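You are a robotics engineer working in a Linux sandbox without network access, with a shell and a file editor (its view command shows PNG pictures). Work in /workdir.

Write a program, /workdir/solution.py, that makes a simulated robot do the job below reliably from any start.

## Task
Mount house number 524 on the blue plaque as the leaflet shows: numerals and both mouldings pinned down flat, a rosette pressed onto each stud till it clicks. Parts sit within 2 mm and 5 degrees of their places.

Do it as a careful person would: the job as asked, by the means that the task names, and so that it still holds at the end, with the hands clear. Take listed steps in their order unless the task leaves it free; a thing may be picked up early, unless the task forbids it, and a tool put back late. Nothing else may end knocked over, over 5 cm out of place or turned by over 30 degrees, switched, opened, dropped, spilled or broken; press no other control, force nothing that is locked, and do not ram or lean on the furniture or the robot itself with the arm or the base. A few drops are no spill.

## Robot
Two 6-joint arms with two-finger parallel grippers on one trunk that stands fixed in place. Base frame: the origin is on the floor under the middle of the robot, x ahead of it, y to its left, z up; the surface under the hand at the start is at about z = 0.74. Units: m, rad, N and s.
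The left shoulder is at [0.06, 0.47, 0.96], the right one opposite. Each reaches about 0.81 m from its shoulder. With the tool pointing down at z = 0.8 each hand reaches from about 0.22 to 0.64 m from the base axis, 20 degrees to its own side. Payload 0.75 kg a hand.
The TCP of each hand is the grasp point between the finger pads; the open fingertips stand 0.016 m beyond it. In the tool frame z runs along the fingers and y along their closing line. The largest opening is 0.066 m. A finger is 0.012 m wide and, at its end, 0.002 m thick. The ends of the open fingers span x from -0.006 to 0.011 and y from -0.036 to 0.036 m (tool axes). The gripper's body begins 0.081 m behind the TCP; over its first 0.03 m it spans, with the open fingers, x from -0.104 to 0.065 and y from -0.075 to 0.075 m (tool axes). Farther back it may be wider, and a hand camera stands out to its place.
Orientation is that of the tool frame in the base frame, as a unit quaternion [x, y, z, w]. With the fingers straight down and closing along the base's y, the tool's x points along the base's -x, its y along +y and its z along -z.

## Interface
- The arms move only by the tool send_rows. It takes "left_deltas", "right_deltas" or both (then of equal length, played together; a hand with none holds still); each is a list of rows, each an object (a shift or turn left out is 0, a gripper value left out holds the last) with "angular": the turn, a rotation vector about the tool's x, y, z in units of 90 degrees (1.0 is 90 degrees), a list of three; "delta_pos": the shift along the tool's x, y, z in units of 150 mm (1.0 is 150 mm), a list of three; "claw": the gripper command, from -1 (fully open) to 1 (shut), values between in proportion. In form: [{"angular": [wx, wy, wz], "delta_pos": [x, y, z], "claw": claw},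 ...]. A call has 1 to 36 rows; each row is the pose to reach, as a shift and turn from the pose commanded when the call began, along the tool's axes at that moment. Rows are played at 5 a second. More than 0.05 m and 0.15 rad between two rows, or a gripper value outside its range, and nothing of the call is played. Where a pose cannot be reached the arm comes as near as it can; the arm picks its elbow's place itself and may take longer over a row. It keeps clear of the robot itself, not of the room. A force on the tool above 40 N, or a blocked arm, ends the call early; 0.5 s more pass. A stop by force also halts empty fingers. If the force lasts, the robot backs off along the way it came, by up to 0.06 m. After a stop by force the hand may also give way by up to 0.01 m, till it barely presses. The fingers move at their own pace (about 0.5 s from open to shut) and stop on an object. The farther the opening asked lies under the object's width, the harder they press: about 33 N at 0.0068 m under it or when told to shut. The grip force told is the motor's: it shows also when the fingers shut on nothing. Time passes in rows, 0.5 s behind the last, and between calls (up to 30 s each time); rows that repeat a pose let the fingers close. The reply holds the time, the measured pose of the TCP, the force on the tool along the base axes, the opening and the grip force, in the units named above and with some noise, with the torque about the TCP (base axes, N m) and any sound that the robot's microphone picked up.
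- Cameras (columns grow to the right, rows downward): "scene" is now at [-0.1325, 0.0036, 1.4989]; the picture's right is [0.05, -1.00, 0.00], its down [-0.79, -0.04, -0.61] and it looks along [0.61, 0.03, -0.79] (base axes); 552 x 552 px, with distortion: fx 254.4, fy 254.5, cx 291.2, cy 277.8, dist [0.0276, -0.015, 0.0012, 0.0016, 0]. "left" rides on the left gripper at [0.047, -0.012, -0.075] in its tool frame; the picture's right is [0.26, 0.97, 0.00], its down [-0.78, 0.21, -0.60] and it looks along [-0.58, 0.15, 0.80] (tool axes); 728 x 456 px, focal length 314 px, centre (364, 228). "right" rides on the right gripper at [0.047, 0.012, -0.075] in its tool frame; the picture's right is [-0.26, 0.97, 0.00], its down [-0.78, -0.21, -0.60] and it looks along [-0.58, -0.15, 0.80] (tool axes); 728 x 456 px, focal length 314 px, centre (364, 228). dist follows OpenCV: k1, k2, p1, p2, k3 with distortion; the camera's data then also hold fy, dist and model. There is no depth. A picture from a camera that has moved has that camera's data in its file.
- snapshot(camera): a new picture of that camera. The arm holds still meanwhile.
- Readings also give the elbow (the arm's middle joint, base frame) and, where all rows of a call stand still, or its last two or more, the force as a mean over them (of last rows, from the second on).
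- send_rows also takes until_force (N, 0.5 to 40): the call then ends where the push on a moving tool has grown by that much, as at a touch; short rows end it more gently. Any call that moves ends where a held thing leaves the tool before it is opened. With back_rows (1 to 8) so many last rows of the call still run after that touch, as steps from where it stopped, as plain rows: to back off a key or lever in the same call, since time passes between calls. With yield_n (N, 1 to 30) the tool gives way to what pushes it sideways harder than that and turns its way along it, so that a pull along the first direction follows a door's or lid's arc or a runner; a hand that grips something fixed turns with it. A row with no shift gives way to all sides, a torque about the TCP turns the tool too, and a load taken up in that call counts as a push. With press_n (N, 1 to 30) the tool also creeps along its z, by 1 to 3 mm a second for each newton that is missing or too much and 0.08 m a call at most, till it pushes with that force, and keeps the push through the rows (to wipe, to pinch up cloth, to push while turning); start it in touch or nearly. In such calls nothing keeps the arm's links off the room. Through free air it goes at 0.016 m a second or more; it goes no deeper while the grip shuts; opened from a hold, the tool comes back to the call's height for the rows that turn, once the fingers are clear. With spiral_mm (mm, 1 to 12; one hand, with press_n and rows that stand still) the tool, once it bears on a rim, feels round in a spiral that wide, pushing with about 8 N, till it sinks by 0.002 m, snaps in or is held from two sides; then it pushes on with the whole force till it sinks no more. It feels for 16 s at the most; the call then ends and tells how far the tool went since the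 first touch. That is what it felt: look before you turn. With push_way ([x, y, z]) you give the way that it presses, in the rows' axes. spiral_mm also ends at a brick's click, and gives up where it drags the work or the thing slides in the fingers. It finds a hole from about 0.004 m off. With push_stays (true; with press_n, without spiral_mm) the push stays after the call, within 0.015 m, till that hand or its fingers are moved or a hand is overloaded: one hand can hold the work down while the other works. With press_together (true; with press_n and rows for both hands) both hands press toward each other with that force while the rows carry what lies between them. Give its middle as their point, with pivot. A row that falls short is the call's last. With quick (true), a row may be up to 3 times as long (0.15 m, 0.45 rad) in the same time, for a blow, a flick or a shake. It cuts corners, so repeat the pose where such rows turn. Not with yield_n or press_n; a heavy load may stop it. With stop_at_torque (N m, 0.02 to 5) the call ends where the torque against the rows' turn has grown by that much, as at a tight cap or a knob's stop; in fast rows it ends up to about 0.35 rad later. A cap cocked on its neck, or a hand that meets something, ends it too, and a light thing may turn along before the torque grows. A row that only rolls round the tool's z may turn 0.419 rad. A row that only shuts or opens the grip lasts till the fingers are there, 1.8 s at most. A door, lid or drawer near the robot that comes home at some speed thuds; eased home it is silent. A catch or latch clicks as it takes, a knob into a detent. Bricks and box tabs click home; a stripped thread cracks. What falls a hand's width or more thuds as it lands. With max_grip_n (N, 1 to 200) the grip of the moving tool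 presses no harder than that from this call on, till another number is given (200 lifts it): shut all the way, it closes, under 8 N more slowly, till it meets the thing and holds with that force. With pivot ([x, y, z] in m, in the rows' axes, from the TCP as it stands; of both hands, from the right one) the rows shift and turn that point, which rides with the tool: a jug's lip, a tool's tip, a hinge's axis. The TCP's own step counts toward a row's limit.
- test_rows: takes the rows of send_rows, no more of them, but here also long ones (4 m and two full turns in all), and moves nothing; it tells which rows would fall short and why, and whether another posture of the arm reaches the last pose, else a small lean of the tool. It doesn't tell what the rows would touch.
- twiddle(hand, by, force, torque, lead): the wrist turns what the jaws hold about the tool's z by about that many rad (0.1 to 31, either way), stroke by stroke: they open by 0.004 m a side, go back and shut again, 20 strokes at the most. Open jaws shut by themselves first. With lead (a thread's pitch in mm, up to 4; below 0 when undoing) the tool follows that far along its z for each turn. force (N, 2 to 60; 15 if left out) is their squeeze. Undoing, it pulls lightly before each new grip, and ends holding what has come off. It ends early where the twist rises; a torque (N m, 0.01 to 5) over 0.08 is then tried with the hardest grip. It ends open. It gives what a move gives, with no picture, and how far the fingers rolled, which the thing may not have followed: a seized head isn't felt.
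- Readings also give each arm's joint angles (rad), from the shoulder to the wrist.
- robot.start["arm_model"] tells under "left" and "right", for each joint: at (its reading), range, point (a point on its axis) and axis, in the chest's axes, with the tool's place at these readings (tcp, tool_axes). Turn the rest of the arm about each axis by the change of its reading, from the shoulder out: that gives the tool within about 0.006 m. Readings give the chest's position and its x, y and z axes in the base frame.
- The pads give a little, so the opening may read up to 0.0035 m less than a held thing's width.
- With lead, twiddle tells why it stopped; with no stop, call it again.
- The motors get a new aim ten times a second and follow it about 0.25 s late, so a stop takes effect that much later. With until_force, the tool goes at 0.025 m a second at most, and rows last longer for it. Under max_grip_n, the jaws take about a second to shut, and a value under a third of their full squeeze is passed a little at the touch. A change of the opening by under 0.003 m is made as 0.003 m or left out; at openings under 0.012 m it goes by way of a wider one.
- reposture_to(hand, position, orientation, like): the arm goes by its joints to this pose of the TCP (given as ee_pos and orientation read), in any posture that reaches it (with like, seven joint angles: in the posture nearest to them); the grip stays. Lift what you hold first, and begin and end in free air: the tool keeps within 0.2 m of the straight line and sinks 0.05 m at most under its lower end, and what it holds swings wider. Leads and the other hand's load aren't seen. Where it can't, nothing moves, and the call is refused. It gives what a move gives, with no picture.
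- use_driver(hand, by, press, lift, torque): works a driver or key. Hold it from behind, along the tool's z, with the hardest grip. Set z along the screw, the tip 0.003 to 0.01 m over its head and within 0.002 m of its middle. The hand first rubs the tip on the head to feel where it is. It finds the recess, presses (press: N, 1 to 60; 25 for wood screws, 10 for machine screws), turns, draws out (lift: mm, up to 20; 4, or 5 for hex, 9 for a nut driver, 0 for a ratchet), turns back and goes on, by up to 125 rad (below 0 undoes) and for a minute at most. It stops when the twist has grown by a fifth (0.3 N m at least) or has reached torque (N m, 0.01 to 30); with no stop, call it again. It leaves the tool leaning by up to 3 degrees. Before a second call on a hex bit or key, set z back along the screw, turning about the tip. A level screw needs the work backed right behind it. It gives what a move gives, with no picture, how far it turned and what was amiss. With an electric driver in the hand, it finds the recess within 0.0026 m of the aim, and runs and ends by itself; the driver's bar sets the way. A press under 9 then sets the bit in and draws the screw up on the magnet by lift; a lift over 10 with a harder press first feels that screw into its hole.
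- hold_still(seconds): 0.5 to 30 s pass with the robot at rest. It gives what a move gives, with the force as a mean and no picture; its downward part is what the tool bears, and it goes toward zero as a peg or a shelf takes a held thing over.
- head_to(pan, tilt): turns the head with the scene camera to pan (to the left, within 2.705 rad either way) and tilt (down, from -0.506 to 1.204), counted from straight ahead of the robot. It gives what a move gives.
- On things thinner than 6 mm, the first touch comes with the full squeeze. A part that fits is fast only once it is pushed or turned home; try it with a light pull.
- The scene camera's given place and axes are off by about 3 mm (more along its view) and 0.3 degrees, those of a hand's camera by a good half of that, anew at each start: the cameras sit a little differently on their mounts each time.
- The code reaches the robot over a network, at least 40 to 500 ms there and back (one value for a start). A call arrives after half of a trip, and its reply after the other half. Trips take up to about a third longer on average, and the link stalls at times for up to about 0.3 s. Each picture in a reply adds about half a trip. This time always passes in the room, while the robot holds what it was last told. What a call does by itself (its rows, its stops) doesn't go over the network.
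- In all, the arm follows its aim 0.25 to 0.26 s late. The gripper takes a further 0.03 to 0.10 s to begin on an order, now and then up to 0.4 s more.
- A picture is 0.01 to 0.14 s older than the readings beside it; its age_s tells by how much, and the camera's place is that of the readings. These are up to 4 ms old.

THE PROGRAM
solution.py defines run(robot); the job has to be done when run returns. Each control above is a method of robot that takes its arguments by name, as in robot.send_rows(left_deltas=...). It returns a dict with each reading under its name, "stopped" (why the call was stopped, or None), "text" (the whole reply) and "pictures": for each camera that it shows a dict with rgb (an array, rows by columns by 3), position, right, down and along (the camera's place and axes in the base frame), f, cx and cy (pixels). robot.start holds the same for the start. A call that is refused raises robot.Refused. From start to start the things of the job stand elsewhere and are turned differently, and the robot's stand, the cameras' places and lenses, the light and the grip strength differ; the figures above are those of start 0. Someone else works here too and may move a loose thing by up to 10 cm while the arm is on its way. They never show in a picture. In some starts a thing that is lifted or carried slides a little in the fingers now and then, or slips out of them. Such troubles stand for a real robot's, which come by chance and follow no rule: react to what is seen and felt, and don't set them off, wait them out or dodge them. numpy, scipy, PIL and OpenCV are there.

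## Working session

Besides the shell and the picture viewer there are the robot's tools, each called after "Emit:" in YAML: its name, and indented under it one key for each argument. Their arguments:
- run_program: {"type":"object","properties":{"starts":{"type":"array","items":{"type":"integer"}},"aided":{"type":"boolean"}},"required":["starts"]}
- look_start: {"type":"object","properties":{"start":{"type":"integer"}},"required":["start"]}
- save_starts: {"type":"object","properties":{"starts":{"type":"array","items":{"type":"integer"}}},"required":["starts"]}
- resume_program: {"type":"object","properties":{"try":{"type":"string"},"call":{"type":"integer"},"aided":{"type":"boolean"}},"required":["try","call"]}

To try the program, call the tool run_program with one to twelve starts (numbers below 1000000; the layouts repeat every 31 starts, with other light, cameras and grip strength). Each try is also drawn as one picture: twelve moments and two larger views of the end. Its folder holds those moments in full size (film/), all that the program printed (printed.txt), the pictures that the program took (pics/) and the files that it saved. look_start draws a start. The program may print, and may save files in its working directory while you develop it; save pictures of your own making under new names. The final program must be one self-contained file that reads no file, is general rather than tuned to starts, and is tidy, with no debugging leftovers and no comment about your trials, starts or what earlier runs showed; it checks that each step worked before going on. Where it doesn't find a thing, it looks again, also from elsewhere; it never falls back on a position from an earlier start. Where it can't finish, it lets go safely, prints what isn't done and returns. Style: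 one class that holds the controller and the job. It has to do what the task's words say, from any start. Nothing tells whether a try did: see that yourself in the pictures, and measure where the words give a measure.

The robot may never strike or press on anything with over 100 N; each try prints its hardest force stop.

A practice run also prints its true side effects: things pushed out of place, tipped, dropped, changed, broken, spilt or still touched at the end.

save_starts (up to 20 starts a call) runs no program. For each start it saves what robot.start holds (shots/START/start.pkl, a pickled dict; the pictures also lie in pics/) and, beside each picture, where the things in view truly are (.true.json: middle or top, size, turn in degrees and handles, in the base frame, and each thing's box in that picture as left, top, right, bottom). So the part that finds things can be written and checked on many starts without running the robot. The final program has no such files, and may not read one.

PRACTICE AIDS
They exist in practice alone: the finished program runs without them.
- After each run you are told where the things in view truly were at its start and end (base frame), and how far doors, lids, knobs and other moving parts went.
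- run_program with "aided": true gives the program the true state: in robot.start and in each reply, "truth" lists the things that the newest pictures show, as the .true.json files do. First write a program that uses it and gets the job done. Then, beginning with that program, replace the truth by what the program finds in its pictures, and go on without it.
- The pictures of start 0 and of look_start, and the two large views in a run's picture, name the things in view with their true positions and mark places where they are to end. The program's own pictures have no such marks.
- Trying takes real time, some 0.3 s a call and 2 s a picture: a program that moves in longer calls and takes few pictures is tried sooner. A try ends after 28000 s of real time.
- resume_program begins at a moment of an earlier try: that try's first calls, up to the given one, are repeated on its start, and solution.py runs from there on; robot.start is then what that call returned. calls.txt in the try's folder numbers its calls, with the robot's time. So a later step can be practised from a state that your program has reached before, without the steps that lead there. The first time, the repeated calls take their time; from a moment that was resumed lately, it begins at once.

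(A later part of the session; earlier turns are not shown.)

```bash
cd /workdir; cat src/c_see.py
```

```text
    # ------------------------------------------------------------------ pictures

    @staticmethod
    def told_camera(picture):
        axes = np.array([picture["right"], picture["down"], picture["along"]]).T
        return pose(picture["position"], Rotation.from_matrix(axes).as_matrix())

    def look(self, camera):
        return self.make_view(camera, self.robot.snapshot(camera=camera)["pictures"][camera])

    def make_view(self, camera, picture):
        """An undistorted picture with its camera's pose and a mask of what the fingers leave free."""
        rgb, f, centre = picture["rgb"], picture["f"], np.array([picture["cx"], picture["cy"]])
        if picture.get("dist") is not None:
            lens = np.array([[f, 0, centre[0]], [0, picture.get("fy", f), centre[1]], [0, 0, 1]])
            ideal = np.array([[f, 0, centre[0]], [0, f, centre[1]], [0, 0, 1]])
            rgb = cv2.undistort(rgb, lens, np.array(picture["dist"], float), None, ideal)
        arm = self.arms.get(camera)
        view = SimpleNamespace(rgb=rgb.astype(np.float32), f=f, centre=centre, camera=self.told_camera(picture), arm=arm,
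                               free=np.pad(np.ones(np.subtract(rgb.shape[:2], 6), np.uint8), 3))
        if arm:
            view.q = self.joints(arm)
            view.camera = self.true_tool(arm, view.q) @ arm.mount
            view = self.without_fingers(view, self.gap(arm))
        return view

    def without(self, view, *bodies):
        """The view with convex bodies masked out, each given as its pose in the camera's frame and its points."""
        free = view.free.copy()
        for seen, points in bodies:
            points = points[carry(seen, points)[:, 2] > 0.01]
            if len(points):
                hull = cv2.convexHull(self.project(view, seen, points).round().astype(np.int32))
                cv2.fillConvexPoly(free, hull, 0)
                cv2.polylines(free, [hull], True, 0, 7)
        return SimpleNamespace(**{**vars(view), "free": free})

    def without_fingers(self, view, gap):
        return self.without(view, *[(inverse(view.arm.mount), (piece + [0, gap / 2, 0]) * [1, side, 1])
                                    for side in (1, -1) for piece in (BLADE, KNUCKLE)])

    def without_load(self, view):
        load = view.arm.load
        return self.without(view, (inverse(view.arm.mount) @ load.held, load.part.body)) if load else view

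    @staticmethod
    def project(view, seen, points):
        local = carry(seen, points)
        return local[..., :2] / np.maximum(local[..., 2:], 1e-3) * view.f + view.centre

    @staticmethod
    def sample(image, pixels):
        pixels = np.clip(pixels, -9, 9999).astype(np.float32)
        return cv2.remap(image, pixels[..., 0], pixels[..., 1], cv2.INTER_LINEAR)

    def top_view(self, view, seen, half, step):
        """The picture resampled on the plane z = 0 of a frame, its mask, and the place of each sample."""
        xs, ys = (np.arange(-n, n + 1) * step for n in np.round(np.array(half) / step))
        places = np.stack(np.broadcast_arrays(xs[None], ys[:, None], 0.0), -1)
        pixels = self.project(view, seen, places)
        return self.sample(view.rgb, pixels), self.sample(view.free, pixels) > 0, places

    def blank_view(self, arm):
        """What the hand's camera will have free, with the fingers open or round their load."""
        view = self.make_view(arm.hand, arm.first_picture)
        view.free[12:-12, 12:-12] = 1
        view.free = cv2.erode(view.free, np.ones((19, 19), np.uint8))
        return self.without_load(self.without_fingers(view, self.gap(arm) if arm.load else FULL_OPEN))

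    def clarity(self, view, cameras, points):
        """How well each of some points on the table would show from each of some camera poses, from 0 to 1."""
        rays = points - cameras[:, None, :3, 3]
        distance = np.linalg.norm(rays, axis=2)
        visible = self.sample(view.free, self.project(view, inverse(cameras), points)) > 0
        return visible * np.clip(-rays[..., 2] / distance * 3 - 1.1, 0, 1) * np.minimum(0.25 / distance, 1) ** 2

    def vantage(self, arm, points, worth, height, yaws=np.arange(0, 360, 45) * DEG):
        """An easy tool pose, with the fingertips so high above the table, that shows most of what is worth seeing."""
        x, y, yaw = (grid.ravel() for grid in np.meshgrid(np.arange(0.27, 0.66, 0.04), np.arange(-0.66, 0.67, 0.04), yaws))
        tools = np.vstack([flat(x, y, TABLE + height, yaw) @ pointing((0, 0, 0), 0, lean) for lean in (0, 0.3)])
        strain = self.strain(arm, tools)
        tools, strain = tools[strain < 2], strain[strain < 2]
        shown = self.clarity(self.blank_view(arm), tools @ arm.mount, points) @ worth
        turning = np.abs(wrap(heading(tools) - heading(self.true_tool(arm))))
        for best in np.argsort(-shown * (1 - 0.08 * strain - 0.03 * turning)):
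            if self.posture(arm, tools[best]) is not None:
                return tools[best]
        raise RuntimeError("no place to look from")

    # ------------------------------------------------------------------ fitting shapes to pictures

    def silhouette(self, view, seen, shape):
        """Points on the edges by which a shape shows against its background, their pixels and outward normals."""
        eye, outward, inward = inverse(seen)[:3, 3], -1, -shape.thick
        if shape.solid is not None:
            solid = shape.solid[carry(seen, shape.solid)[:, 2] > 0.01]
            solid = solid if len(solid) > 2 else shape.solid
            order = cv2.convexHull(self.project(view, seen, solid).astype(np.float32), returnPoints=False)[:, 0]
            start, end, outward = solid[order], solid[np.roll(order, -1)], 1
        elif shape.lines is not None:
            start, end = shape.lines[:, 0], shape.lines[:, 1]
        else:
            start = at_height(shape.outline, 0)
            if eye[2] < -THICK:
                start, outward, inward = at_height(shape.outline, -THICK), 1, shape.thick
            end = np.roll(start, -1, 0)
        counts = np.maximum(np.round(np.linalg.norm(end - start, axis=1) / shape.spacing), 1).astype(int)
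        edge = np.repeat(np.arange(len(start)), counts)
        share = np.concatenate([(np.arange(n) + 0.5) / n for n in counts])
        points, along = start[edge] + (end - start)[edge] * share[:, None], unit(end - start)[edge]
        if shape.thick:
            facing = ((eye - points)[:, :2] * along[:, [1, 0]] * [1, -1]).sum(1) > 0
            foot = points + [0, 0, inward]
            polygon, clear = (shape.outline / MM).astype(np.float32), facing.copy()
            for rise in (0.3, 0.65, 1.0):
                ray = (foot + (eye - foot) * rise * inward / (foot[0, 2] - eye[2])) / MM
                clear &= [cv2.pointPolygonTest(polygon, (x, y), False) < 0 for x, y, _ in ray]
            points, along = np.where(facing[:, None], foot, points)[clear | ~facing], along[clear | ~facing]
        pixels = self.project(view, seen, points)
        tangent = unit(self.project(view, seen, points + 1e-4 * along) - pixels)
        return points, pixels, outward * tangent[:, [1, 0]] * [1, -1]

    def find_edges(self, view, seen, shape, reach):
        """A shape's visible edge points, the pixels where the picture has those edges, their normals, and how plain they are."""
        points, pixels, normals = self.silhouette(view, seen, shape)
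        visible = np.all([self.sample(view.free, (pixels + k * normals)[None])[0] > 0 for k in (-2, 2)], axis=0)
        points, pixels, normals = points[visible], pixels[visible], normals[visible]
        if not visible.any():
            return points, pixels, normals, np.zeros(0)
        steps = np.arange(-reach - 3, reach + 3.1, 0.5)
        line = pixels[:, None] + steps[:, None] * normals[:, None]
        across = (normals[:, [1, 0]] * [1, -1])[:, None]
        profile = sum(self.sample(view.rgb, line + k * across) for k in (-1, 0, 1)) / 3
        slope = np.linalg.norm(ndimage.gaussian_filter1d(profile, 1.6, axis=1, order=1), axis=2)
        level = shape.cue(ndimage.gaussian_filter1d(profile, 1.2, axis=1))
        free = self.sample(view.free, line) > 0
        drop = (level[:, 2:-10] - level[:, 10:-2]) * free[:, 2:-10] * free[:, 10:-2]
        before, peak, after = slope[:, 5:-7], slope[:, 6:-6], slope[:, 7:-5]
        score = np.clip(drop, 0, 0.8) * (peak >= before) * (peak > after) * np.sqrt(peak)
        best = np.arange(len(pixels)), (score * np.exp(-(steps[6:-6] / reach) ** 2)).argmax(1)
        curve = np.minimum(before[best] + after[best] - 2 * peak[best], -1e-6)
        offset = steps[6:-6][best[1]] + np.clip(0.25 * (before[best] - after[best]) / curve, -0.5, 0.5)
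        plain = np.clip((drop[best] - 0.08) / 0.25, 0, 1) * (score[best] > 0)
        return points, pixels + offset[:, None] * normals, normals, plain

    @staticmethod
    def pixel_slopes(view, seen, points):
        """How the pixels of points move with a small shift and turn of their frame."""
        local = carry(seen, points)
        lens = np.zeros((len(points), 2, 3))
        lens[:, 0, 0] = lens[:, 1, 1] = 1
        lens[:, :, 2] = -local[:, :2] / local[:, 2:]
        shift = (lens * (view.f / local[:, 2, None, None])) @ seen[:3, :3]
        return np.concatenate([shift, np.cross(points[:, None], shift)], axis=2)

    def fit(self, pieces, guess, spread, reaches, marks=None, start=None):
        """Refines a thing's pose in the camera's frame on the edges of its pieces (view, shape, pose on the thing).

        A seventh unknown lets all edges swell a little, as light and blur make them do. The result tells what share
        of the edge points agree, and how many of them face each of the thing's four sides.
        """
        view, seen, swell = pieces[0][0], guess if start is None else start, 0.0
        stiffness = np.pad(np.linalg.inv(spread), (0, 1))
        for reach in reaches:
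            edges = []
            for masked, outline, place in pieces:
                points, found, normals, plain = self.find_edges(masked, seen @ place, outline, reach)
                edges.append((carry(place, points), found, normals, plain, np.full(len(points), outline.blur)))
            points, found, normals, plain, blur = (np.concatenate(column) for column in zip(*edges))
            for _ in range(4):
                misses = ((found - self.project(view, seen, points)) * normals).sum(1) - swell
                facing = (self.pixel_slopes(view, seen, points) * normals[:, :, None]).sum(1)
                miss, slopes = np.r_[misses, -swell], np.c_[np.pad(facing, ((0, 1), (0, 0))), np.ones(len(misses) + 1)]
                weight = np.r_[plain / (1 + (misses / (0.3 * reach)) ** 2) ** 2 / blur ** 2, 1 / 0.25 ** 2]
                if marks is not None:
                    off = marks[1] - self.project(view, seen, marks[0])
                    trust = 1 / (1 + (off ** 2).sum(1) / (0.5 * reach) ** 2) ** 2 / 0.25 ** 2
                    slopes = np.vstack([slopes, np.pad(self.pixel_slopes(view, seen, marks[0]).reshape(-1, 6), ((0, 0), (0, 1)))])
                    miss, weight = np.r_[miss, off.ravel()], np.r_[weight, np.repeat(trust, 2)]
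                info = (slopes.T * weight) @ slopes
                pull = (slopes.T * weight) @ miss - stiffness[:, :6] @ twist(inverse(guess) @ seen)
                step = np.linalg.solve(info + stiffness, pull)
                seen, swell = nudged(seen, step[:6]), swell + step[6]
        agree = (np.abs(misses) < 1.0) & (plain > 0.2)
        sides = (unit(facing[agree, :2]) @ np.array([(1, -1, 0, 0), (0, 0, 1, -1)]) > 0.6).sum(0)
        return SimpleNamespace(seen=seen, frame=view.camera @ seen, count=int(agree.sum()), shown=len(agree), sides=sides,
                               support=agree.sum() / max(len(agree), 1),
                               info=info[:6, :6] - np.outer(info[6, :6], info[6, :6]) / info[6, 6])

    def search(self, view, frame, half, shape, step, yaws, count=1):
        """The best matches of a shape's outline in the plane z = 0 of a frame: (score, pose), best first."""
        rgb, free, places = self.top_view(view, inverse(view.camera) @ frame, half, step)
        level = shape.colour(rgb) * free
        radius = int(np.linalg.norm(shape.outline, axis=1).max() / step + shape.border / step + 2)
        size = [fft.next_fast_len(n + 2 * radius, True) for n in free.shape]
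        spectra = [fft.rfft2(layer.astype(np.float32), size) for layer in (free, level, level ** 2)]
        best, best_yaw = np.full(free.shape, -1.0), np.zeros(free.shape)
        for yaw in yaws:
            corners = carry(flat(0, 0, 0, yaw), at_height(shape.outline, 0))[:, :2]
            body = np.zeros((2 * radius + 1,) * 2, np.uint8)
            cv2.fillPoly(body, [np.round((radius - corners / step) * 16).astype(np.int32)], 1, shift=4)
            window = cv2.distanceTransform(1 - body, cv2.DIST_L2, 3) <= shape.border / step
            kernels = [fft.rfft2(layer.astype(np.float32), size) for layer in (window, body)]
            area, total, squares, inner, product = (
                fft.irfft2(spectra[i] * kernels[k], size)[radius:radius + free.shape[0], radius:radius + free.shape[1]]
                for i, k in ((0, 0), (1, 0), (2, 0), (0, 1), (1, 1)))
            area = np.maximum(area, 1)
            scatter = np.maximum(squares - total ** 2 / area, 0) + 0.05 ** 2 * area
            score = (product - total * inner / area) / np.sqrt(scatter * np.maximum(inner - inner ** 2 / area, 1))
            score *= np.clip(1.6 * area / window.sum(), 0, 1) * (0.85 + 0.15 * inner / body.sum())
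            best_yaw[score > best] = yaw
            best = np.maximum(best, score)
        matches = []
        for _ in range(count):
            peak = np.unravel_index(best.argmax(), best.shape)
            match = flat(*places[peak], best_yaw[peak])
            matches.append((best[peak], frame @ match))
            apart = np.abs(carry(inverse(match), places)[..., :2])
            best[np.all(apart < np.abs(shape.outline).max(0) * 0.6 + 8 * MM, axis=2)] = -1
        return matches

    def calibrate_mount(self, arm):
        """Finds how the camera sits on the hand from the edges of the fingers in its picture."""
        view = self.make_view(arm.hand, arm.first_picture)
        view.free[3:-3, 3:-3] = 1
        edges = BLADE_EDGES + [0, self.gap(arm) / 2, 0]
        fingers = shape(darkness, lines=np.r_[edges, edges[:, ::-1] * [1, -1, 1]], spacing=2 * MM)
        found = self.fit([(view, fingers, np.eye(4))], inverse(arm.told_mount), doubt(1.5, 0.12, arm.told_mount),
                         (18, 12, 8, 5, 3, 2, 2))
        if found.support > 0.6:
            arm.mount = inverse(found.seen)

    # ------------------------------------------------------------------ tracking the plaque

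    def plaque(self, state=None):
        x, y, yaw = (self.state if state is None else state)[20:]
        return flat(x, y, FACE, yaw)

    def reset_plaque(self, frame, shift, turn):
        self.state[20:] = frame[0, 3], frame[1, 3], heading(frame)
        self.spread[20:], self.spread[:, 20:] = 0, 0
        self.loosen_plaque(shift, turn)

    def loosen_plaque(self, shift, turn):
        self.spread[20:, 20:] += np.diag(np.array([shift, shift, turn]) ** 2)

    def expected_plaque(self, view, state):
        """The plaque's pose in the camera's frame for a state, and how it changes with the state."""
        def seen(terms):
            return inverse(self.true_tool(view.arm, view.q, terms) @ view.arm.mount) @ self.plaque(terms)

        middle, slopes = seen(state), np.zeros((6, len(state)))
        for i in np.r_[view.arm.slot, 20:23]:
            slopes[:, i] = twist(inverse(middle) @ seen(state + 1e-5 * np.eye(len(state))[i])) / 1e-5
        return middle, slopes

    def uncovered(self, points):
        """Those of some points on the plaque that no mounted part covers."""
        pins = [carry(step.seat, pin)[:2] for step in self.steps if step.done for pin in step.part.pins]
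        return points[[all(np.linalg.norm(point[:2] - pin) > 3 * MM for pin in pins) for point in points]]

    def find_rings(self, view, seen):
        """Pixels of all that looks like a brass ring on the plaque's face."""
        step = 0.4 * MM
        rgb, free, places = self.top_view(view, seen, (0.15, 0.1), step)
        radius = np.hypot(*np.mgrid[-16:17, -16:17]) * step
        ring = cv2.GaussianBlur(((radius < 4.7 * MM) - 1.1 * (radius < 2.5 * MM)).astype(np.float32), (0, 0), 1.3)
        score = np.pad(cv2.matchTemplate(rgb[..., 0], ring, cv2.TM_CCOEFF_NORMED), 16)
        peaks = (score == ndimage.maximum_filter(score, 15)) & (score > 0.7) & ndimage.minimum_filter(free, 21)
        found = []
        for row, col in np.argwhere(peaks):
            lines = score[row, col - 1:col + 2], score[row - 1:row + 2, col]
            shift = [(a - c) / min(2 * (a + c - 2 * b), -1e-9) for a, b, c in lines]
            found.append(places[row, col] + np.r_[shift, 0] * step)
        return self.project(view, seen, np.array(found).reshape(-1, 3))

    def match_rings(self, view, holes, guess, spread):
        """Pairs the rings in a picture with the plaque's holes: the pose that this gives, and the pairs."""
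        pixels, stiffness = self.find_rings(view, guess), np.linalg.inv(spread)
        best = (0.0, guess, (holes[:0], pixels[:0]))
        for first in np.ndindex(len(holes), len(pixels)):
            pairs, seen = [first], guess
            while True:
                rings, found = (list(side) for side in zip(*pairs))
                slopes = self.pixel_slopes(view, seen, holes)
                used = slopes[rings].reshape(-1, 6) / 0.5
                unsure = np.linalg.inv(used.T @ used + stiffness)
                for _ in range(3):
                    miss = (pixels[found] - self.project(view, seen, holes[rings])).ravel() / 0.5
                    seen = nudged(seen, unsure @ (used.T @ miss - stiffness @ twist(inverse(guess) @ seen)))
                moved = twist(inverse(guess) @ seen)
                score = 14 * len(pairs) - moved @ stiffness @ moved - miss @ miss
                if score > best[0]:
                    best = (score, seen, (holes[rings], pixels[found]))
                off = pixels[None] - self.project(view, seen, holes)[:, None]
                gates = np.linalg.inv(slopes @ unsure @ slopes.transpose(0, 2, 1) + 0.8 ** 2 * np.eye(2))
                cost = np.einsum("rpi,rij,rpj->rp", off, gates, off)
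                cost[rings], cost[:, found] = np.inf, np.inf
                if score < -16 or cost.min() > 12:
                    break
                pairs.append(np.unravel_index(cost.argmin(), cost.shape))
        return best[1:]

    def measure_plaque(self, view):
        """Fits the plaque, by its rings, rim, studs and mounted numerals, to a hand's picture; None if that is not sure."""
        guess, slopes = self.expected_plaque(view, self.state)
        wobble = doubt(0.5, 0.15, inverse(view.arm.mount @ guess))
        spread = slopes @ self.spread @ slopes.T + wobble
        mounted = [step for step in self.steps if step.done]
        view = self.without_load(view)
        bare = self.without(view, *[(guess @ step.seat, step.part.body) for step in mounted])
        start, marks = self.match_rings(bare, self.uncovered(RINGS), guess, spread)
        pieces = ([(bare, PLAQUE, np.eye(4))] + [(bare, STUD, pose(stud)) for stud in self.uncovered(STUDS)]
                  + [(view, step.part.shape, step.seat) for step in mounted if step.part.shape.solid is None])
        rings = len(marks[0])
        found = self.fit(pieces, guess, spread, (4, 3, 2) if rings > 2 else (16, 11, 7, 5, 3, 2, 2), marks, start)
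        found.guess, found.spread, found.wobble = guess, spread, wobble
        found.evidence = found.count + 20 * rings
        lengthwise = rings > 0 or found.sides[:2].sum() >= 6
        sure = rings >= 5 or (found.evidence >= 50 and found.support >= (0.4 if rings > 2 else 0.6) and lengthwise)
        return found if sure else None

    def learn_from(self, view, found):
        """Brings the arm's errors and the plaque's pose into line with a measurement (an iterated Kalman step)."""
        info = np.linalg.solve(np.eye(6) + found.info @ found.wobble, found.info)
        stiffness = np.linalg.inv(found.spread)
        held_back = np.linalg.pinv(found.info + 1e-3 * stiffness) @ stiffness @ twist(inverse(found.guess) @ found.seen)
        state = self.state
        for _ in range(3):
            middle, slopes = self.expected_plaque(view, state)
            gain = self.spread @ slopes.T @ np.linalg.solve(np.eye(6) + info @ slopes @ self.spread @ slopes.T, info)
            state = self.state + gain @ (twist(inverse(middle) @ found.seen) + held_back + slopes @ (state - self.state))
        self.state = state
        self.spread = self.spread - gain @ slopes @ self.spread
        self.spread = (self.spread + self.spread.T) / 2
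        self.spread[view.arm.slot, view.arm.slot] += np.diag([0.5e-3] * 6 + [0] * 4) ** 2
        self.loosen_plaque(1 * MM, 0.25 * DEG)
        view.camera = self.true_tool(view.arm, view.q) @ view.arm.mount

    def sight_plaque(self, view):
        found = self.measure_plaque(view)
        if found:
            self.learn_from(view, found)
        return found is not None

    def settle_on_plaque(self, view, frame):
        """Measures the plaque from a rough pose, trying it both ways round."""
        before, tries = (self.state.copy(), self.spread.copy()), []
        for turn in (0, np.pi):
            self.reset_plaque(frame @ flat(0, 0, 0, turn), 7 * MM, 3 * DEG)
            found = self.measure_plaque(view)
            tries.append((found.evidence if found else 0, turn, found))
        worse, (evidence, turn, found) = sorted(tries, key=lambda entry: entry[0])
        if evidence < worse[0] + 25:
            self.state, self.spread = before
            return False
        self.reset_plaque(frame @ flat(0, 0, 0, turn), 7 * MM, 3 * DEG)
        self.learn_from(view, found)
        return True

    def survey(self):
        """Finds the trays and, roughly, the plaque with the head's camera; returns the plaque's pose."""
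        for arm in self.arms.values():
            self.park(arm)
        for pan in (None, 0.0, 0.4, -0.4):
            if pan is not None:
                self.now = self.robot.head_to(pan=pan, tilt=0.9)
            view = self.look("scene")
            score, frame = self.search(view, pose((0.45, 0, FACE)), (0.3, 0.55), PLAQUE, 5 * MM, np.arange(0, 180, 4) * DEG)[0]
            if score > 0.45:
                break
        else:
            raise RuntimeError("the plaque is not to be seen")
        for hand, tray in TRAYS.items():
            middle = pose((0.52, 0.75 * self.arms[hand].shoulder[1], TABLE + 0.012))
            self.trays[hand] = self.search(view, middle, (0.3, 0.3), tray, 5 * MM, np.arange(0, 180, 5) * DEG)[0][1]
        spread = doubt((10, 10, 0.1), (0.01, 0.01, 6))
        return self.fit([(view, PLAQUE, np.eye(4))], inverse(view.camera) @ frame, spread, (4, 3, 2)).frame

    def view_plaque(self, arm, rough, height, yaws=np.arange(0, 360, 45) * DEG):
        points = carry(rough, np.vstack([RINGS, RINGS, STUDS, at_height(BOARD, 0)]))
        self.travel(arm, self.vantage(arm, points, np.ones(len(points)), height, yaws))
        view = self.look(arm.hand)
        if arm.load:
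            self.check_load(view)
        return view

    def guess_plaque(self, view, near):
        """The plaque's rough pose in a view, from a mounted numeral or else from its outline; None if neither shows."""
        middle = pose(near[:3, 3])
        for step in [step for step in self.steps if step.done and step.part.shape.solid is None]:
            plane = raised(middle, step.seat[2, 3])
            frame = self.search(view, plane, (0.25, 0.25), step.part.shape, 2.5 * MM, np.arange(0, 360, 6) * DEG)[0][1]
            found = self.refine(view, step.part, frame, doubt((4, 4, 3), (1, 1, 4)))
            if found.support > 0.7 and found.count > 80:
                return found.frame @ inverse(step.seat)
        score, frame = self.search(view, middle, (0.3, 0.3), PLAQUE, 4 * MM, np.arange(0, 180, 3) * DEG)[0]
        return frame if score > 0.45 else None

    def find_plaque(self, arm, rough=None):
        """Looks for the plaque where it should be, then round about, then with the head, till it is measured."""
        for attempt, height in enumerate((0.11, 0.15, 0.13, 0.09, 0.17, 0.12)):
            if attempt in (2, 4):
                rough = self.survey()
            near = self.plaque() if rough is None else rough
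            view = self.view_plaque(arm, near, height)
            if rough is None and self.sight_plaque(view):
                return
            guess = self.guess_plaque(self.without_load(view), near)
            rough = rough if guess is None else guess
            if rough is not None and self.settle_on_plaque(view, rough):
                return
        raise RuntimeError("the plaque could not be measured")

    def calibrate(self, arm, rough=None):
        """Learns an arm's errors from several views of the plaque, once."""
        if arm.calibrated:
            return
        self.find_plaque(arm, rough)
        first = heading(self.true_tool(arm) @ FINGERS_DOWN)
        for height, turn in ((0.08, 60), (0.15, -50), (0.07, 0)):
            yaws = first + (turn + np.array([-15, 0, 15])) * DEG
            self.sight_plaque(self.view_plaque(arm, self.plaque(), height, yaws))
        arm.calibrated = True
```

```bash
cd /workdir; sed -n 1,400p src/d_job.py
```

```text
    # ------------------------------------------------------------------ drawing the plaque within reach

    def clearance_map(self, extra):
        """A function that tells how far points on the table lie from the trays, the robot's base and a further spot."""
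        cell, corner = 5 * MM, np.array([0.0, -0.9])
        free = np.zeros((361, 201), np.uint8)
        free[:, int(TABLE_FREE[0] / cell):int(TABLE_FREE[1] / cell)] = 1
        things = [carry(frame, at_height(TRAYS[hand].outline, 0))[:, :2] for hand, frame in self.trays.items()]
        for outline in things + [extra]:
            cv2.fillConvexPoly(free, cv2.convexHull(np.round((outline - corner) / cell).astype(np.int32)), 0)
        distance = (cv2.distanceTransform(free, cv2.DIST_L2, 3) - cv2.distanceTransform(1 - free, cv2.DIST_L2, 3)) * cell
        return lambda points: self.sample(distance, (points[..., :2] - corner) / cell)

    @staticmethod
    def dragged(plaques, studs, shifts):
        """Where plaques end when each is drawn by a stud, about which it is free to turn."""
        places, yaws = carry(plaques, studs[:, None])[:, 0], heading(plaques)
        bearing, radius = np.arctan2(studs[:, 1], studs[:, 0]), np.linalg.norm(studs, axis=1)
        for _ in range(12):
            across = np.cos(yaws + bearing) * shifts[:, 1] - np.sin(yaws + bearing) * shifts[:, 0]
            yaws = yaws + across / 12 * radius / (radius ** 2 + DRAG_RADIUS ** 2)
        return flat(*(places + shifts).T, yaws) @ flat(*(-studs).T, 0)

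    @staticmethod
    def poking(arm, point, lean=None):
        """Tool pose that faces away from the shoulder with the fingertips at a point, leaning as little as it can."""
        away = (point - arm.shoulder)[:2]
        if lean is None:
            lean = np.arcsin(np.clip((np.linalg.norm(away) - 0.565) / 0.216, 0, 0.65))
        return pointing(point, np.arctan2(away[1], away[0]), lean)

    def strokes(self, plaques, clearance):
        """All strokes that may follow some poses of the plaque: whence, arm, stud, shift, outcome and cost; or None."""
        arms, studs = [arm for arm in self.arms.values() if not arm.load], self.uncovered(STUDS)
        shifts = np.vstack([at_height(circle(length), 0) for length in (0.04, 0.08, 0.12, 0.17, 0.23)])
        whence, arm, stud, shift = np.indices((len(plaques), len(arms), len(studs), len(shifts))).reshape(4, -1)
        start = carry(plaques, studs)[whence, stud]
        ends = np.array([start, start + shifts[shift]])
        reach = np.linalg.norm((ends - np.array([each.shoulder for each in arms])[arm])[..., :2], axis=2)
        off_base = ends[..., 0] - TABLE_FREE[0]
        able = (reach.max(0) < 0.64) & (reach.min(0) > 0.36) & (off_base[0] > 0.04) & (off_base[1] > 0.055)
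        if not able.any():
            return None
        whence, arm, stud, shift = whence[able], arm[able], studs[stud[able]], shifts[shift[able]]
        cost = 1 + 3 * np.linalg.norm(shift, axis=1) + (np.maximum(reach.max(0)[able] - 0.57, 0) / 0.06) ** 2
        margin = np.minimum(clearance(carry(plaques, RIM)).min(1), 0.02)[whence]
        for share in (0.25, 0.5, 0.75, 1):
            outcome = self.dragged(plaques[whence], stud, share * shift)
            cost += (np.maximum(margin - clearance(carry(outcome, RIM)).min(1), 0) / 0.012) ** 2
        cost += (np.maximum(TABLE_FREE[0] + 0.055 - carry(outcome, studs)[..., 0].min(1), 0) / 0.008) ** 2
        return whence, [arms[i] for i in arm], stud, shift, outcome, cost

    def placing_strain(self, step, plaques, tools):
        """Strain of placing a part, for each pose of the plaque, each tool pose on the part and each way round."""
        seats = step.seat @ flat(0, 0, 0, step.part.turns)
        return self.strain(step.arm, plaques[:, None, None] @ (seats @ tools[:, None]))

    def hardship(self, step, picking, plaques):
        """For poses of the plaque: the strain of a step, given that of its grips at picking, and that of the steps soon after."""
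        def least(later, picking=None):
            count = later.part.usual.sum() // len(later.part.turns)
            extra = 0 if picking is None else picking.reshape(-1, count).min(0) - picking.min()
            return (self.placing_strain(later, plaques, later.part.grips[:count]).min(2) + extra).min(1)

        rest = [np.minimum(least(later), 4) for later in self.steps
                if later is not step and not later.done and later.part.hand == step.part.hand]
        return np.minimum(least(step, picking), 8 + 20 * self.distance(step.arm, plaques @ step.seat)), sum(rest)

    def plan_stroke(self, step, lying, picking):
        """The first of up to two strokes that ease the coming steps most, or None if the plaque lies well enough."""
        plaques = self.plaque()[None]
        now, later = self.hardship(step, picking, plaques)
        if now[0] < 1.2 or not len(self.uncovered(STUDS)):
            return None
        clearance = self.clearance_map(carry(lying, step.part.body)[:, :2])
        best, choice, spent, firsts = (2 * now + later)[0] - 0.3, None, np.zeros(1), None
        for _ in range(2):
            strokes = self.strokes(plaques, clearance)
            if not strokes:
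                break
            whence, arms, studs, shifts, plaques, cost = strokes
            firsts = [firsts[i] for i in whence] if firsts else list(zip(arms, studs, shifts))
            now, later = self.hardship(step, picking, plaques)
            spent = spent[whence] + cost
            total = spent + 2 * now + later
            if total.min() < best:
                best, choice = total.min(), firsts[total.argmin()]
            keep = np.argsort(total)[:30]
            plaques, spent, firsts = plaques[keep], spent[keep], [firsts[i] for i in keep]
        return choice

    def drag(self, arm, stud, shift):
        """Draws the plaque over the table by a stud."""
        self.calibrate(arm)
        start = carry(self.plaque(), stud)
        lean = max(np.arccos(-self.poking(arm, point)[2, 2]) for point in (start, start + shift))

        def at(height, share=0.0):
            return self.poking(arm, carry(self.plaque(), stud) + share * shift + (0, 0, height + 5 * MM * np.sin(lean)), lean)

        self.travel(arm, at(0.035))
        if not self.sight_plaque(self.look(arm.hand)):
            self.find_plaque(arm)
            if np.linalg.norm(carry(self.plaque(), stud) - start) > 0.01:
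                return
            self.travel(arm, at(0.035))
        self.move(arm, at(0.014), stride=0.004, ease=True, learn=True, opening=0.028)
        self.creep(arm, at(-2 * MM), learn=False)
        self.sink_to(arm, at(1 * MM))
        if self.push(arm) > TOUCH:
            self.relax(arm)
        self.set_fingers(arm, 0)
        before = self.true_tool(arm)
        try:
            if abs(self.gap(arm) - STUD_WIDTH) > 2 * MM:
                raise RuntimeError("the stud was missed")
            count = int(np.ceil(np.linalg.norm(shift) / 0.02))
            self.move(arm, *[at(-3 * MM, share) for share in np.arange(1, count + 1) / count], stride=0.008)
            self.relax(arm)
        finally:
            went = (carry(self.true_tool(arm), TIP) - carry(before, TIP)) * (1, 1, 0)
            self.reset_plaque(self.dragged(self.plaque()[None], stud[None], went[None])[0], 0.006, 0.08)
        self.set_fingers(arm, 0.028)
        self.find_plaque(arm)

    # ------------------------------------------------------------------ finding and taking a part

    def refine(self, view, part, frame, spread, reaches=(14, 10, 7, 5, 3, 2, 2)):
        """Fits a part that lies at about a pose; the result's spread serves as that of the next look."""
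        found = self.fit([(view, part.shape, np.eye(4))], inverse(view.camera) @ frame, spread, reaches)
        if part.other_shape and found.support < (0.8 if part is MOULDING else 0.55):
            other = self.fit([(view, part.other_shape, np.eye(4))], inverse(view.camera) @ frame, spread, reaches)
            found = other if other.support > found.support + 0.15 else found
        found.spread = np.linalg.inv(np.linalg.inv(spread) + found.info / 6) + doubt(0.7, 0.25)
        return found

    def is_on_plaque(self, frame):
        return np.all(np.abs(carry(inverse(self.plaque()), frame[:3, 3])[:2]) < BOARD.max(0))

    def is_spoken_for(self, part, frame):
        """Whether a part fitted at a pose is rather the hanger or a mounted part. An unlike part may lie on top of that."""
        middle = carry(inverse(self.plaque()) @ frame, np.array([0, 0, part.body[:, 2].min() / 2]))
        taken = [(step.seat[:3, 3], step.part.shape.outline, np.inf if step.part is part else 1 * MM)
                 for step in self.steps if step.done and step.part.shape.colour is part.shape.colour]
        return any(np.all(np.abs(middle - top)[:2] < np.abs(outline).max(0) + 8 * MM) and middle[2] < top[2] + above
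                   for top, outline, above in taken + [(HANGER, circle(0.008), np.inf)])

    def is_orange(self, view, part, found):
        """Whether most of what lies within a fitted outline is too red to be gold."""
        pixels = self.project(view, found.seen, 0.6 * part.body + 0.4 * part.body.mean(0))[None]
        red, green, blue = np.log(self.sample(view.rgb, pixels)[self.sample(view.free, pixels) > 0] + 12).T
        return 2 * (red - green > 0.33 * np.maximum(red - blue, 0.3)).sum() > len(red)

    def marks_shown(self, view, part, found):
        """How well the marks on a part's underside bear out a fitted pose; below 0 if they should show and do not."""
        if inverse(found.seen)[2, 3] > part.body[:, 2].min():
            view = self.without(view, (found.seen, part.body))
        fits = [self.fit([(view, mark, np.eye(4))], found.seen, doubt((1, 0.7, 0.7), 0.01), (5, 3, 2)) for mark in part.marks]
        return min(sum(each.count - 0.25 * each.shown for each in fits) / 15, 1)

    def pins_stand_up(self, view, found):
        """Whether a moulding that is fitted with its back upwards shows the grey spot of a pin on its gold."""
        rgb, free, places = self.top_view(view, found.seen @ pose((0, 0, -THICK - 2 * MM)), (0.135, 0.012), 0.5 * MM)
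        level = lustre(cv2.GaussianBlur(rgb, (0, 0), 1.5)) * free
        around = np.maximum(ndimage.grey_closing(level, (15, 1)), ndimage.grey_closing(level, (1, 25)))
        near_pin = np.all(np.abs(np.abs(places) - (0.095, 0, 0)) < (0.015, 2.2 * MM, 1), axis=2)
        return found.frame[2, 2] < -0.7 and (free & near_pin & (level < np.minimum(around - 0.35, 0.45))).sum() >= 10

    def find_ends(self, view, frame, spread, *reaches):
        """The pose of a moulding, slid along itself to where its ends show best."""
        fits = [self.refine(view, MOULDING, frame @ pose((x * MM, 0, 0)), spread, *reaches) for x in (0, -13, 13, -26, 26)]
        return max(fits, key=lambda found: found.support + 0.025 * np.minimum(found.sides[:2], 5).sum()).frame

    def recognise(self, view, part, frame, spread, *reaches, attitudes=None):
        """Fits a part that may have fallen, in each of its attitudes; returns the one that the picture bears out best."""
        middle, fits = pose((0, 0, part.body[:, 2].min() / 2)), []
        if part is MOULDING and not attitudes:
            frame = self.find_ends(view, frame, spread, *reaches)
        for turn in attitudes or part.attitudes:
            change = middle @ pose(turn=np.multiply(turn, DEG)) @ inverse(middle)
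            back = adjoint(inverse(change))
            found = self.refine(view, part, frame @ change, back @ spread @ back.T, *reaches)
            marks = 1 if part is MOULDING and self.pins_stand_up(view, found) else self.marks_shown(view, part, found)
            found.rank, found.change = found.support + 0.5 * marks + 0.06 * (found.frame[2, 2] - np.any(turn)), change
            fits.append(found)
        return max(fits, key=lambda found: found.rank)

    def tilted_matches(self, view, part, frame):
        """The best matches of a numeral's face or back, at any tilt, near a pose."""
        planes = [flat(*frame[:3, 3], yaw) @ pose(turn=(0, tilt, 0)) for tilt in np.array([0, 22, 44, 90, 140, 160, 180]) * DEG
                  for yaw in np.linspace(0, 2 * np.pi, 1 + round(12 * np.sin(tilt)), endpoint=False)]
        ray, matches = unit(view.camera[:3, 3] - frame[:3, 3]), []
        for plane in planes:
            if abs(plane[:3, 2] @ ray) > 0.35:
                score, match = self.search(view, plane, (0.065, 0.065), part.shape, 2.5 * MM, np.arange(0, 360, 9) * DEG)[0]
                matches.append((score, match @ pose((0, 0, THICK * (plane[:3, 2] @ ray < 0)))))
        return [match for score, match in sorted(matches, key=lambda entry: -entry[0])[:5] if score > 0.5]

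    def spot(self, view, step, middle, half):
        """A step's part around a place in a view, or None. Of several, it is the fallen one or the one hardest to reach."""
        part, fallen = step.part, step.fallen
        is_solid = part.shape.solid is not None
        radius = np.linalg.norm(part.shape.outline, axis=1).max()
        yaws = np.arange(0, 2 * np.pi / len(part.turns), 4 * MM / radius)
        plane = pose((*middle[:2], (TABLE + 16 * MM if fallen else part.rest) - 4 * MM * is_solid))
        finds = []
        for score, frame in self.search(view, plane, (half, half), part.shape, 2 * MM, yaws, 7):
            ray = unit(view.camera[:3, 3] - frame[:3, 3])
            higher = pose(ray / ray[2] * (FACE - TRAY_FLOOR)) @ frame
            frame = raised(higher if self.is_on_plaque(higher) else frame, 4 * MM * is_solid)
            unlikely = score < (0.4 if fallen else 0.5) or frame[0, 3] > TABLE_FREE[1] + 0.07
            if unlikely or self.is_spoken_for(part, raised(frame, 0.02 * fallen)):
                continue
            for guess in self.tilted_matches(view, part, frame) if fallen and not is_solid else [frame]:
                depth = np.r_[ray @ guess[:3, :3], 0, 0, 0] * 8 * MM
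                spread = doubt((4, 4, 1), 5 if fallen else (0.5, 0.5, 2) if is_solid else (3, 3, 4)) + np.outer(depth, depth)
                found = (self.recognise if fallen else self.refine)(view, part, guess, spread, (8, 6, 4, 3, 2, 2))
                found.rank = found.support + (0.15 * (found.sides.min() >= 2) if fallen and part is not MOULDING else score)
                if fallen and is_solid and step.last_seen is not None:
                    away = np.linalg.norm((carry(found.frame, part.body) - step.last_seen)[:, :2], axis=1).min()
                    found.rank -= min(3 * away, 0.5)
                mistaken = self.is_spoken_for(part, found.frame) or (is_solid and self.is_orange(view, part, found))
                if found.support > 0.6 and not mistaken:
                    finds.append(found)
        best = max(finds, key=lambda found: found.rank, default=None)
        if fallen or not is_solid:
            return best
        slack = 0.4 if part is MOULDING else 0.25
        rivals = [found for found in finds if min(found.support - 1.1, found.rank - best.rank) > -slack]
        return max(rivals, key=lambda found: self.distance(view.arm, found.frame), default=best)

    def locate(self, step):
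        """Looks for a step's part: first where it was last seen and in its tray, then all over the table with both hands."""
        home = self.arms[step.part.hand]
        x, y = np.meshgrid(np.arange(0.24, 0.78, 0.03), np.arange(-0.69, 0.7, 0.03))
        places = np.c_[x.ravel(), y.ravel(), np.full(x.size, step.part.rest)]
        in_tray = np.all(np.abs(carry(inverse(self.trays[home.hand]), places))[:, :2] < TRAYS[home.hand].outline[2], axis=1)
        worth = 1.0 * (places[:, 1] * np.sign(home.shoulder[1]) > -0.3) + 0.1 + 20 * in_tray
        if step.last_seen is not None:
            worth += 100 * np.exp(-(np.linalg.norm((places - step.last_seen)[:, :2], axis=1) / 0.07) ** 2)
        for attempt in range(16):
            arm = self.partner(home) if attempt // 4 % 2 and attempt > 5 else home
            step.fallen |= attempt >= 3
            self.calibrate(arm)
            yaws = np.array([-25, 0, 25] if attempt < 3 else range(0, 360, 45)) * DEG
            self.travel(arm, self.vantage(arm, places, worth, (0.16, 0.19, 0.13)[attempt % 3], yaws))
            view = self.look(arm.hand)
            found = self.spot(view, step, carry(view.camera, np.array([0, -0.03, 0.28])), 0.28)
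            if found:
                return found
            worth *= 1 - 0.85 * self.clarity(self.without_fingers(view, FULL_OPEN - 0.016), view.camera[None], places)[0]
        raise RuntimeError("the part is not to be found")

    def picking_strain(self, arm, part, lying):
        """Strain of each grip on a part at a pose; more if it is unusual, needs a handover, spans a rim or has missed."""
        tools = lying @ part.grips
        strain = self.strain(arm, tools) + 1.5 * ~part.usual + 5 * ~part.from_above
        for frame, outline in [(self.plaque(), BOARD)] + [(self.trays[hand], TRAYS[hand].outline) for hand in TRAYS]:
            local = inverse(frame) @ tools
            beyond = (np.abs(carry(local, TIP)[:, :2]) - outline.max(0)) / 0.022
            strain += 4 * (beyond.max(1) < 1.5) * (np.exp(-beyond ** 2) * np.abs(local[:, :2, 1])).sum(1)
        for missed in self.missed_grips:
            apart = np.linalg.norm(carry(tools, TIP) - carry(missed, TIP), axis=1)
            strain += 2.5 * ((apart < 0.012) & (np.abs(tools[:, :3, 1] @ missed[:3, 1]) > 0.9))
        return strain

    def choose_arms(self, step, lying):
        """Settles which arm is to place a part; returns the arm that is to take it and its grips' strain for placing it."""
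        part = step.part
        options = [(self.picking_strain(arm, part, lying), arm) for arm in self.arms.values()]
        strain, taker = min(options, key=lambda option: option[0].min() + 3 * (option[1].hand != part.hand))
        if not np.isfinite(strain.min()):
            raise RuntimeError("the part lies out of reach")
        direct = part.from_above[strain.argmin()]
        step.arm = taker if direct else self.partner(taker)
        return taker, strain[part.from_above] if direct else np.zeros(part.from_above.sum())

    def choose_grip(self, arm, step, lying):
        """The number of the grip that is easiest both for taking and for placing a part; after setbacks, another easy one."""
        part = step.part
        cost = self.picking_strain(arm, part, lying)
        if arm is step.arm:
            cost += np.where(part.from_above, self.placing_strain(step, self.plaque()[None], part.grips)[0].min(1), np.inf)
        else:
            for number in np.flatnonzero(np.isfinite(cost)):
                cost[number] += self.crowding(part, part.grips[number], part.widths[number]).min()
        cost += 0.3 * step.setbacks * np.random.default_rng(step.setbacks).random(len(cost))
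        for best in np.argsort(cost)[:np.isfinite(cost).sum()]:
            if all(self.posture(arm, raised(lying @ part.grips[best], height)) is not None for height in (0, 0.06)):
                return best
        raise RuntimeError("no grip reaches both the part and its place")

    def peek(self, arm, part, lying, grip):
        """A pose over a part, turned as for gripping it, from which all of it shows."""
        back, height = (grid.ravel() for grid in np.meshgrid(np.arange(0, 0.17, 0.015), (0.035, 0.06, 0.09)))
        tool = lying @ grip
        along = unit(tool[:2, 0])
        tools = flat(back * along[0], back * along[1], height, 0) @ tool
        shown = (self.clarity(self.blank_view(arm), tools @ arm.mount, carry(lying, 1.15 * part.body)) > 0).mean(1)
        order = np.argsort(back + 2 * height - 2 * shown + 0.02 * self.strain(arm, tools))
        return next((tools[i] for i in order if self.posture(arm, tools[i]) is not None), raised(tool, 0.035))

    @staticmethod
    def levelled(frame):
        """A measured pose, set level if it is nearly so."""
        return flat(*frame[:3, 3], heading(frame)) if frame[2, 2] > np.cos(4 * DEG) else frame

    def pick(self, arm, step, found, leeway):
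        """Closes in on a part, looking twice more, takes it and lifts it. If it lies far otherwise than thought, returns how."""
        part, rough = step.part, found
        choice = self.choose_grip(arm, step, self.levelled(rough.frame))
        grip, width = part.grips[choice], part.widths[choice]
        self.travel(arm, self.peek(arm, part, self.levelled(rough.frame), grip))
        view = self.look(arm.hand)
        found = (self.recognise if step.fallen else self.refine)(view, part, rough.frame, rough.spread + doubt(2, 0.4))
        if found.support < 0.7 or found.sides.min() < 2:
            found = self.spot(view, step, rough.frame[:3, 3], 0.16)
            if not found or (found.sides[:2].min() if step.setbacks < 2 else found.sides[:2].max()) < 2:
                raise RuntimeError("the part is no longer where it was")
        found.frame = max(found.frame @ flat(0, 0, 0, part.turns), key=lambda frame: (frame * rough.frame)[:3, :3].sum())
        if np.linalg.norm(twist(inverse(rough.frame) @ found.frame) * [1, 1, 1, 0.07, 0.07, 0.07]) > leeway:
            return found
        step.last_seen = found.frame[:3, 3]

        def above(height):
            tool = self.levelled(found.frame) @ grip
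            return pose(height * unit((0, 0, 1) - tool[2, 1] * tool[:3, 1])) @ tool

        self.move(arm, above(0.034), stride=0.012)
        self.move(arm, above(0.02), stride=0.003, ease=True, learn=True)
        found = self.refine(self.look(arm.hand), part, found.frame, found.spread)
        if found.support < 0.6:
            raise RuntimeError("the part is no longer where it was")
        lying = self.levelled(found.frame)
        for margin in (part.margins[int(self.is_on_plaque(lying))], 5 * MM):
            self.move(arm, above(0), stride=0.003, ease=True, learn=True, opening=width + margin)
            self.sink_to(arm, above(0))
            if self.true_tool(arm)[2, 3] < above(3.5 * MM)[2, 3]:
                break
            self.move(arm, raised(self.true_tool(arm), 4 * MM), ease=True, opening=width + 5 * MM)
        self.take_hold(arm, part, lying, choice)
        self.rise(arm)
        view = self.look(arm.hand)
        if part is MOULDING and abs(self.gap(arm) - width) < 3 * MM:
            self.correct_roll(view)
        self.check_load(view)
        return None

    def correct_roll(self, view):
        """Settles which side of a held moulding is up, by its pins and by the fingers' gap: it is wider than it is thick."""
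        arm, load = view.arm, view.arm.load
        rolled = (self.gap(arm) < 10.4 * MM) != (load.width < 10.4 * MM)
        turns = MOULDING.attitudes[int(rolled)::2]
        found = self.recognise(view, MOULDING, self.true_tool(arm) @ load.held, doubt((3, 1, 1), 1), attitudes=turns)
        if found.support < 0.3 and not rolled:
            return
        load.origin, load.held, load.taken = load.origin @ found.change, load.held @ found.change, load.held @ found.change
        load.width, load.from_above = self.gap(arm), load.held[2, 2] < -0.7

    def take_hold(self, arm, part, frame, choice):
        """Shuts the fingers on a part at a pose and checks that they have it."""
        grip, width = part.grips[choice], part.widths[choice]
        self.set_fingers(arm, 0)
        if abs(self.gap(arm) - width) > 3.5 * MM:
            self.missed_grips.append(frame @ grip)
            raise RuntimeError("the grip missed the part")
        miss = twist(inverse(self.true_tool(arm)) @ frame @ grip) * [1, 0, 1, 0, 1, 0]
        held = nudged(np.eye(4), miss) @ inverse(grip)
        arm.load = SimpleNamespace(part=part, width=width, from_above=part.from_above[choice], held=held, taken=held,
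                                   origin=frame, unseen=0, setbacks=0)

    def check_load(self, view):
        """Measures how the part sits in the fingers; it may have slid between the pads."""
        arm = view.arm
        load, part = arm.load, arm.load.part
        if self.gap(arm) < load.width / 2:
            raise RuntimeError("the part has slipped out of the fingers")

        def attempt(start, millimetres, degrees):
            spread = doubt(millimetres, degrees, inverse(start) @ pose(TIP - (0, 0, 3 * MM)))
            return self.refine(view, part, self.true_tool(arm, view.q) @ start, spread)

        def merit(found):
            return found.support + 0.15 * (found.sides[:2].max() >= 2)

        found = attempt(load.taken, *part.loose)
        if merit(found) < 0.95:
            starts = [pose(TIP + (x * MM, 0, z * MM), (0, turn * DEG, 0)) @ pose(-TIP) @ load.taken
                      for x, z in ((0, 0), (-6, 0), (6, 0), (0, 4), (0, -4)) for turn in (0, -7, 7, -16, 16)]
            slid = max((attempt(start, *part.loose) for start in starts), key=merit)
            if slid.support > 0.55 and merit(slid) > merit(found) + 0.1:
                found, load.taken = slid, arm.mount @ slid.seen
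        if found.support > 0.45:
            load.held, load.unseen = arm.mount @ (self.centre(view, found) if part is MOULDING else found).seen, 0
            return
        load.unseen += 1
        if load.unseen >= 3:
            raise RuntimeError("the part cannot be made out in the fingers")

    def centre(self, view, found):
```

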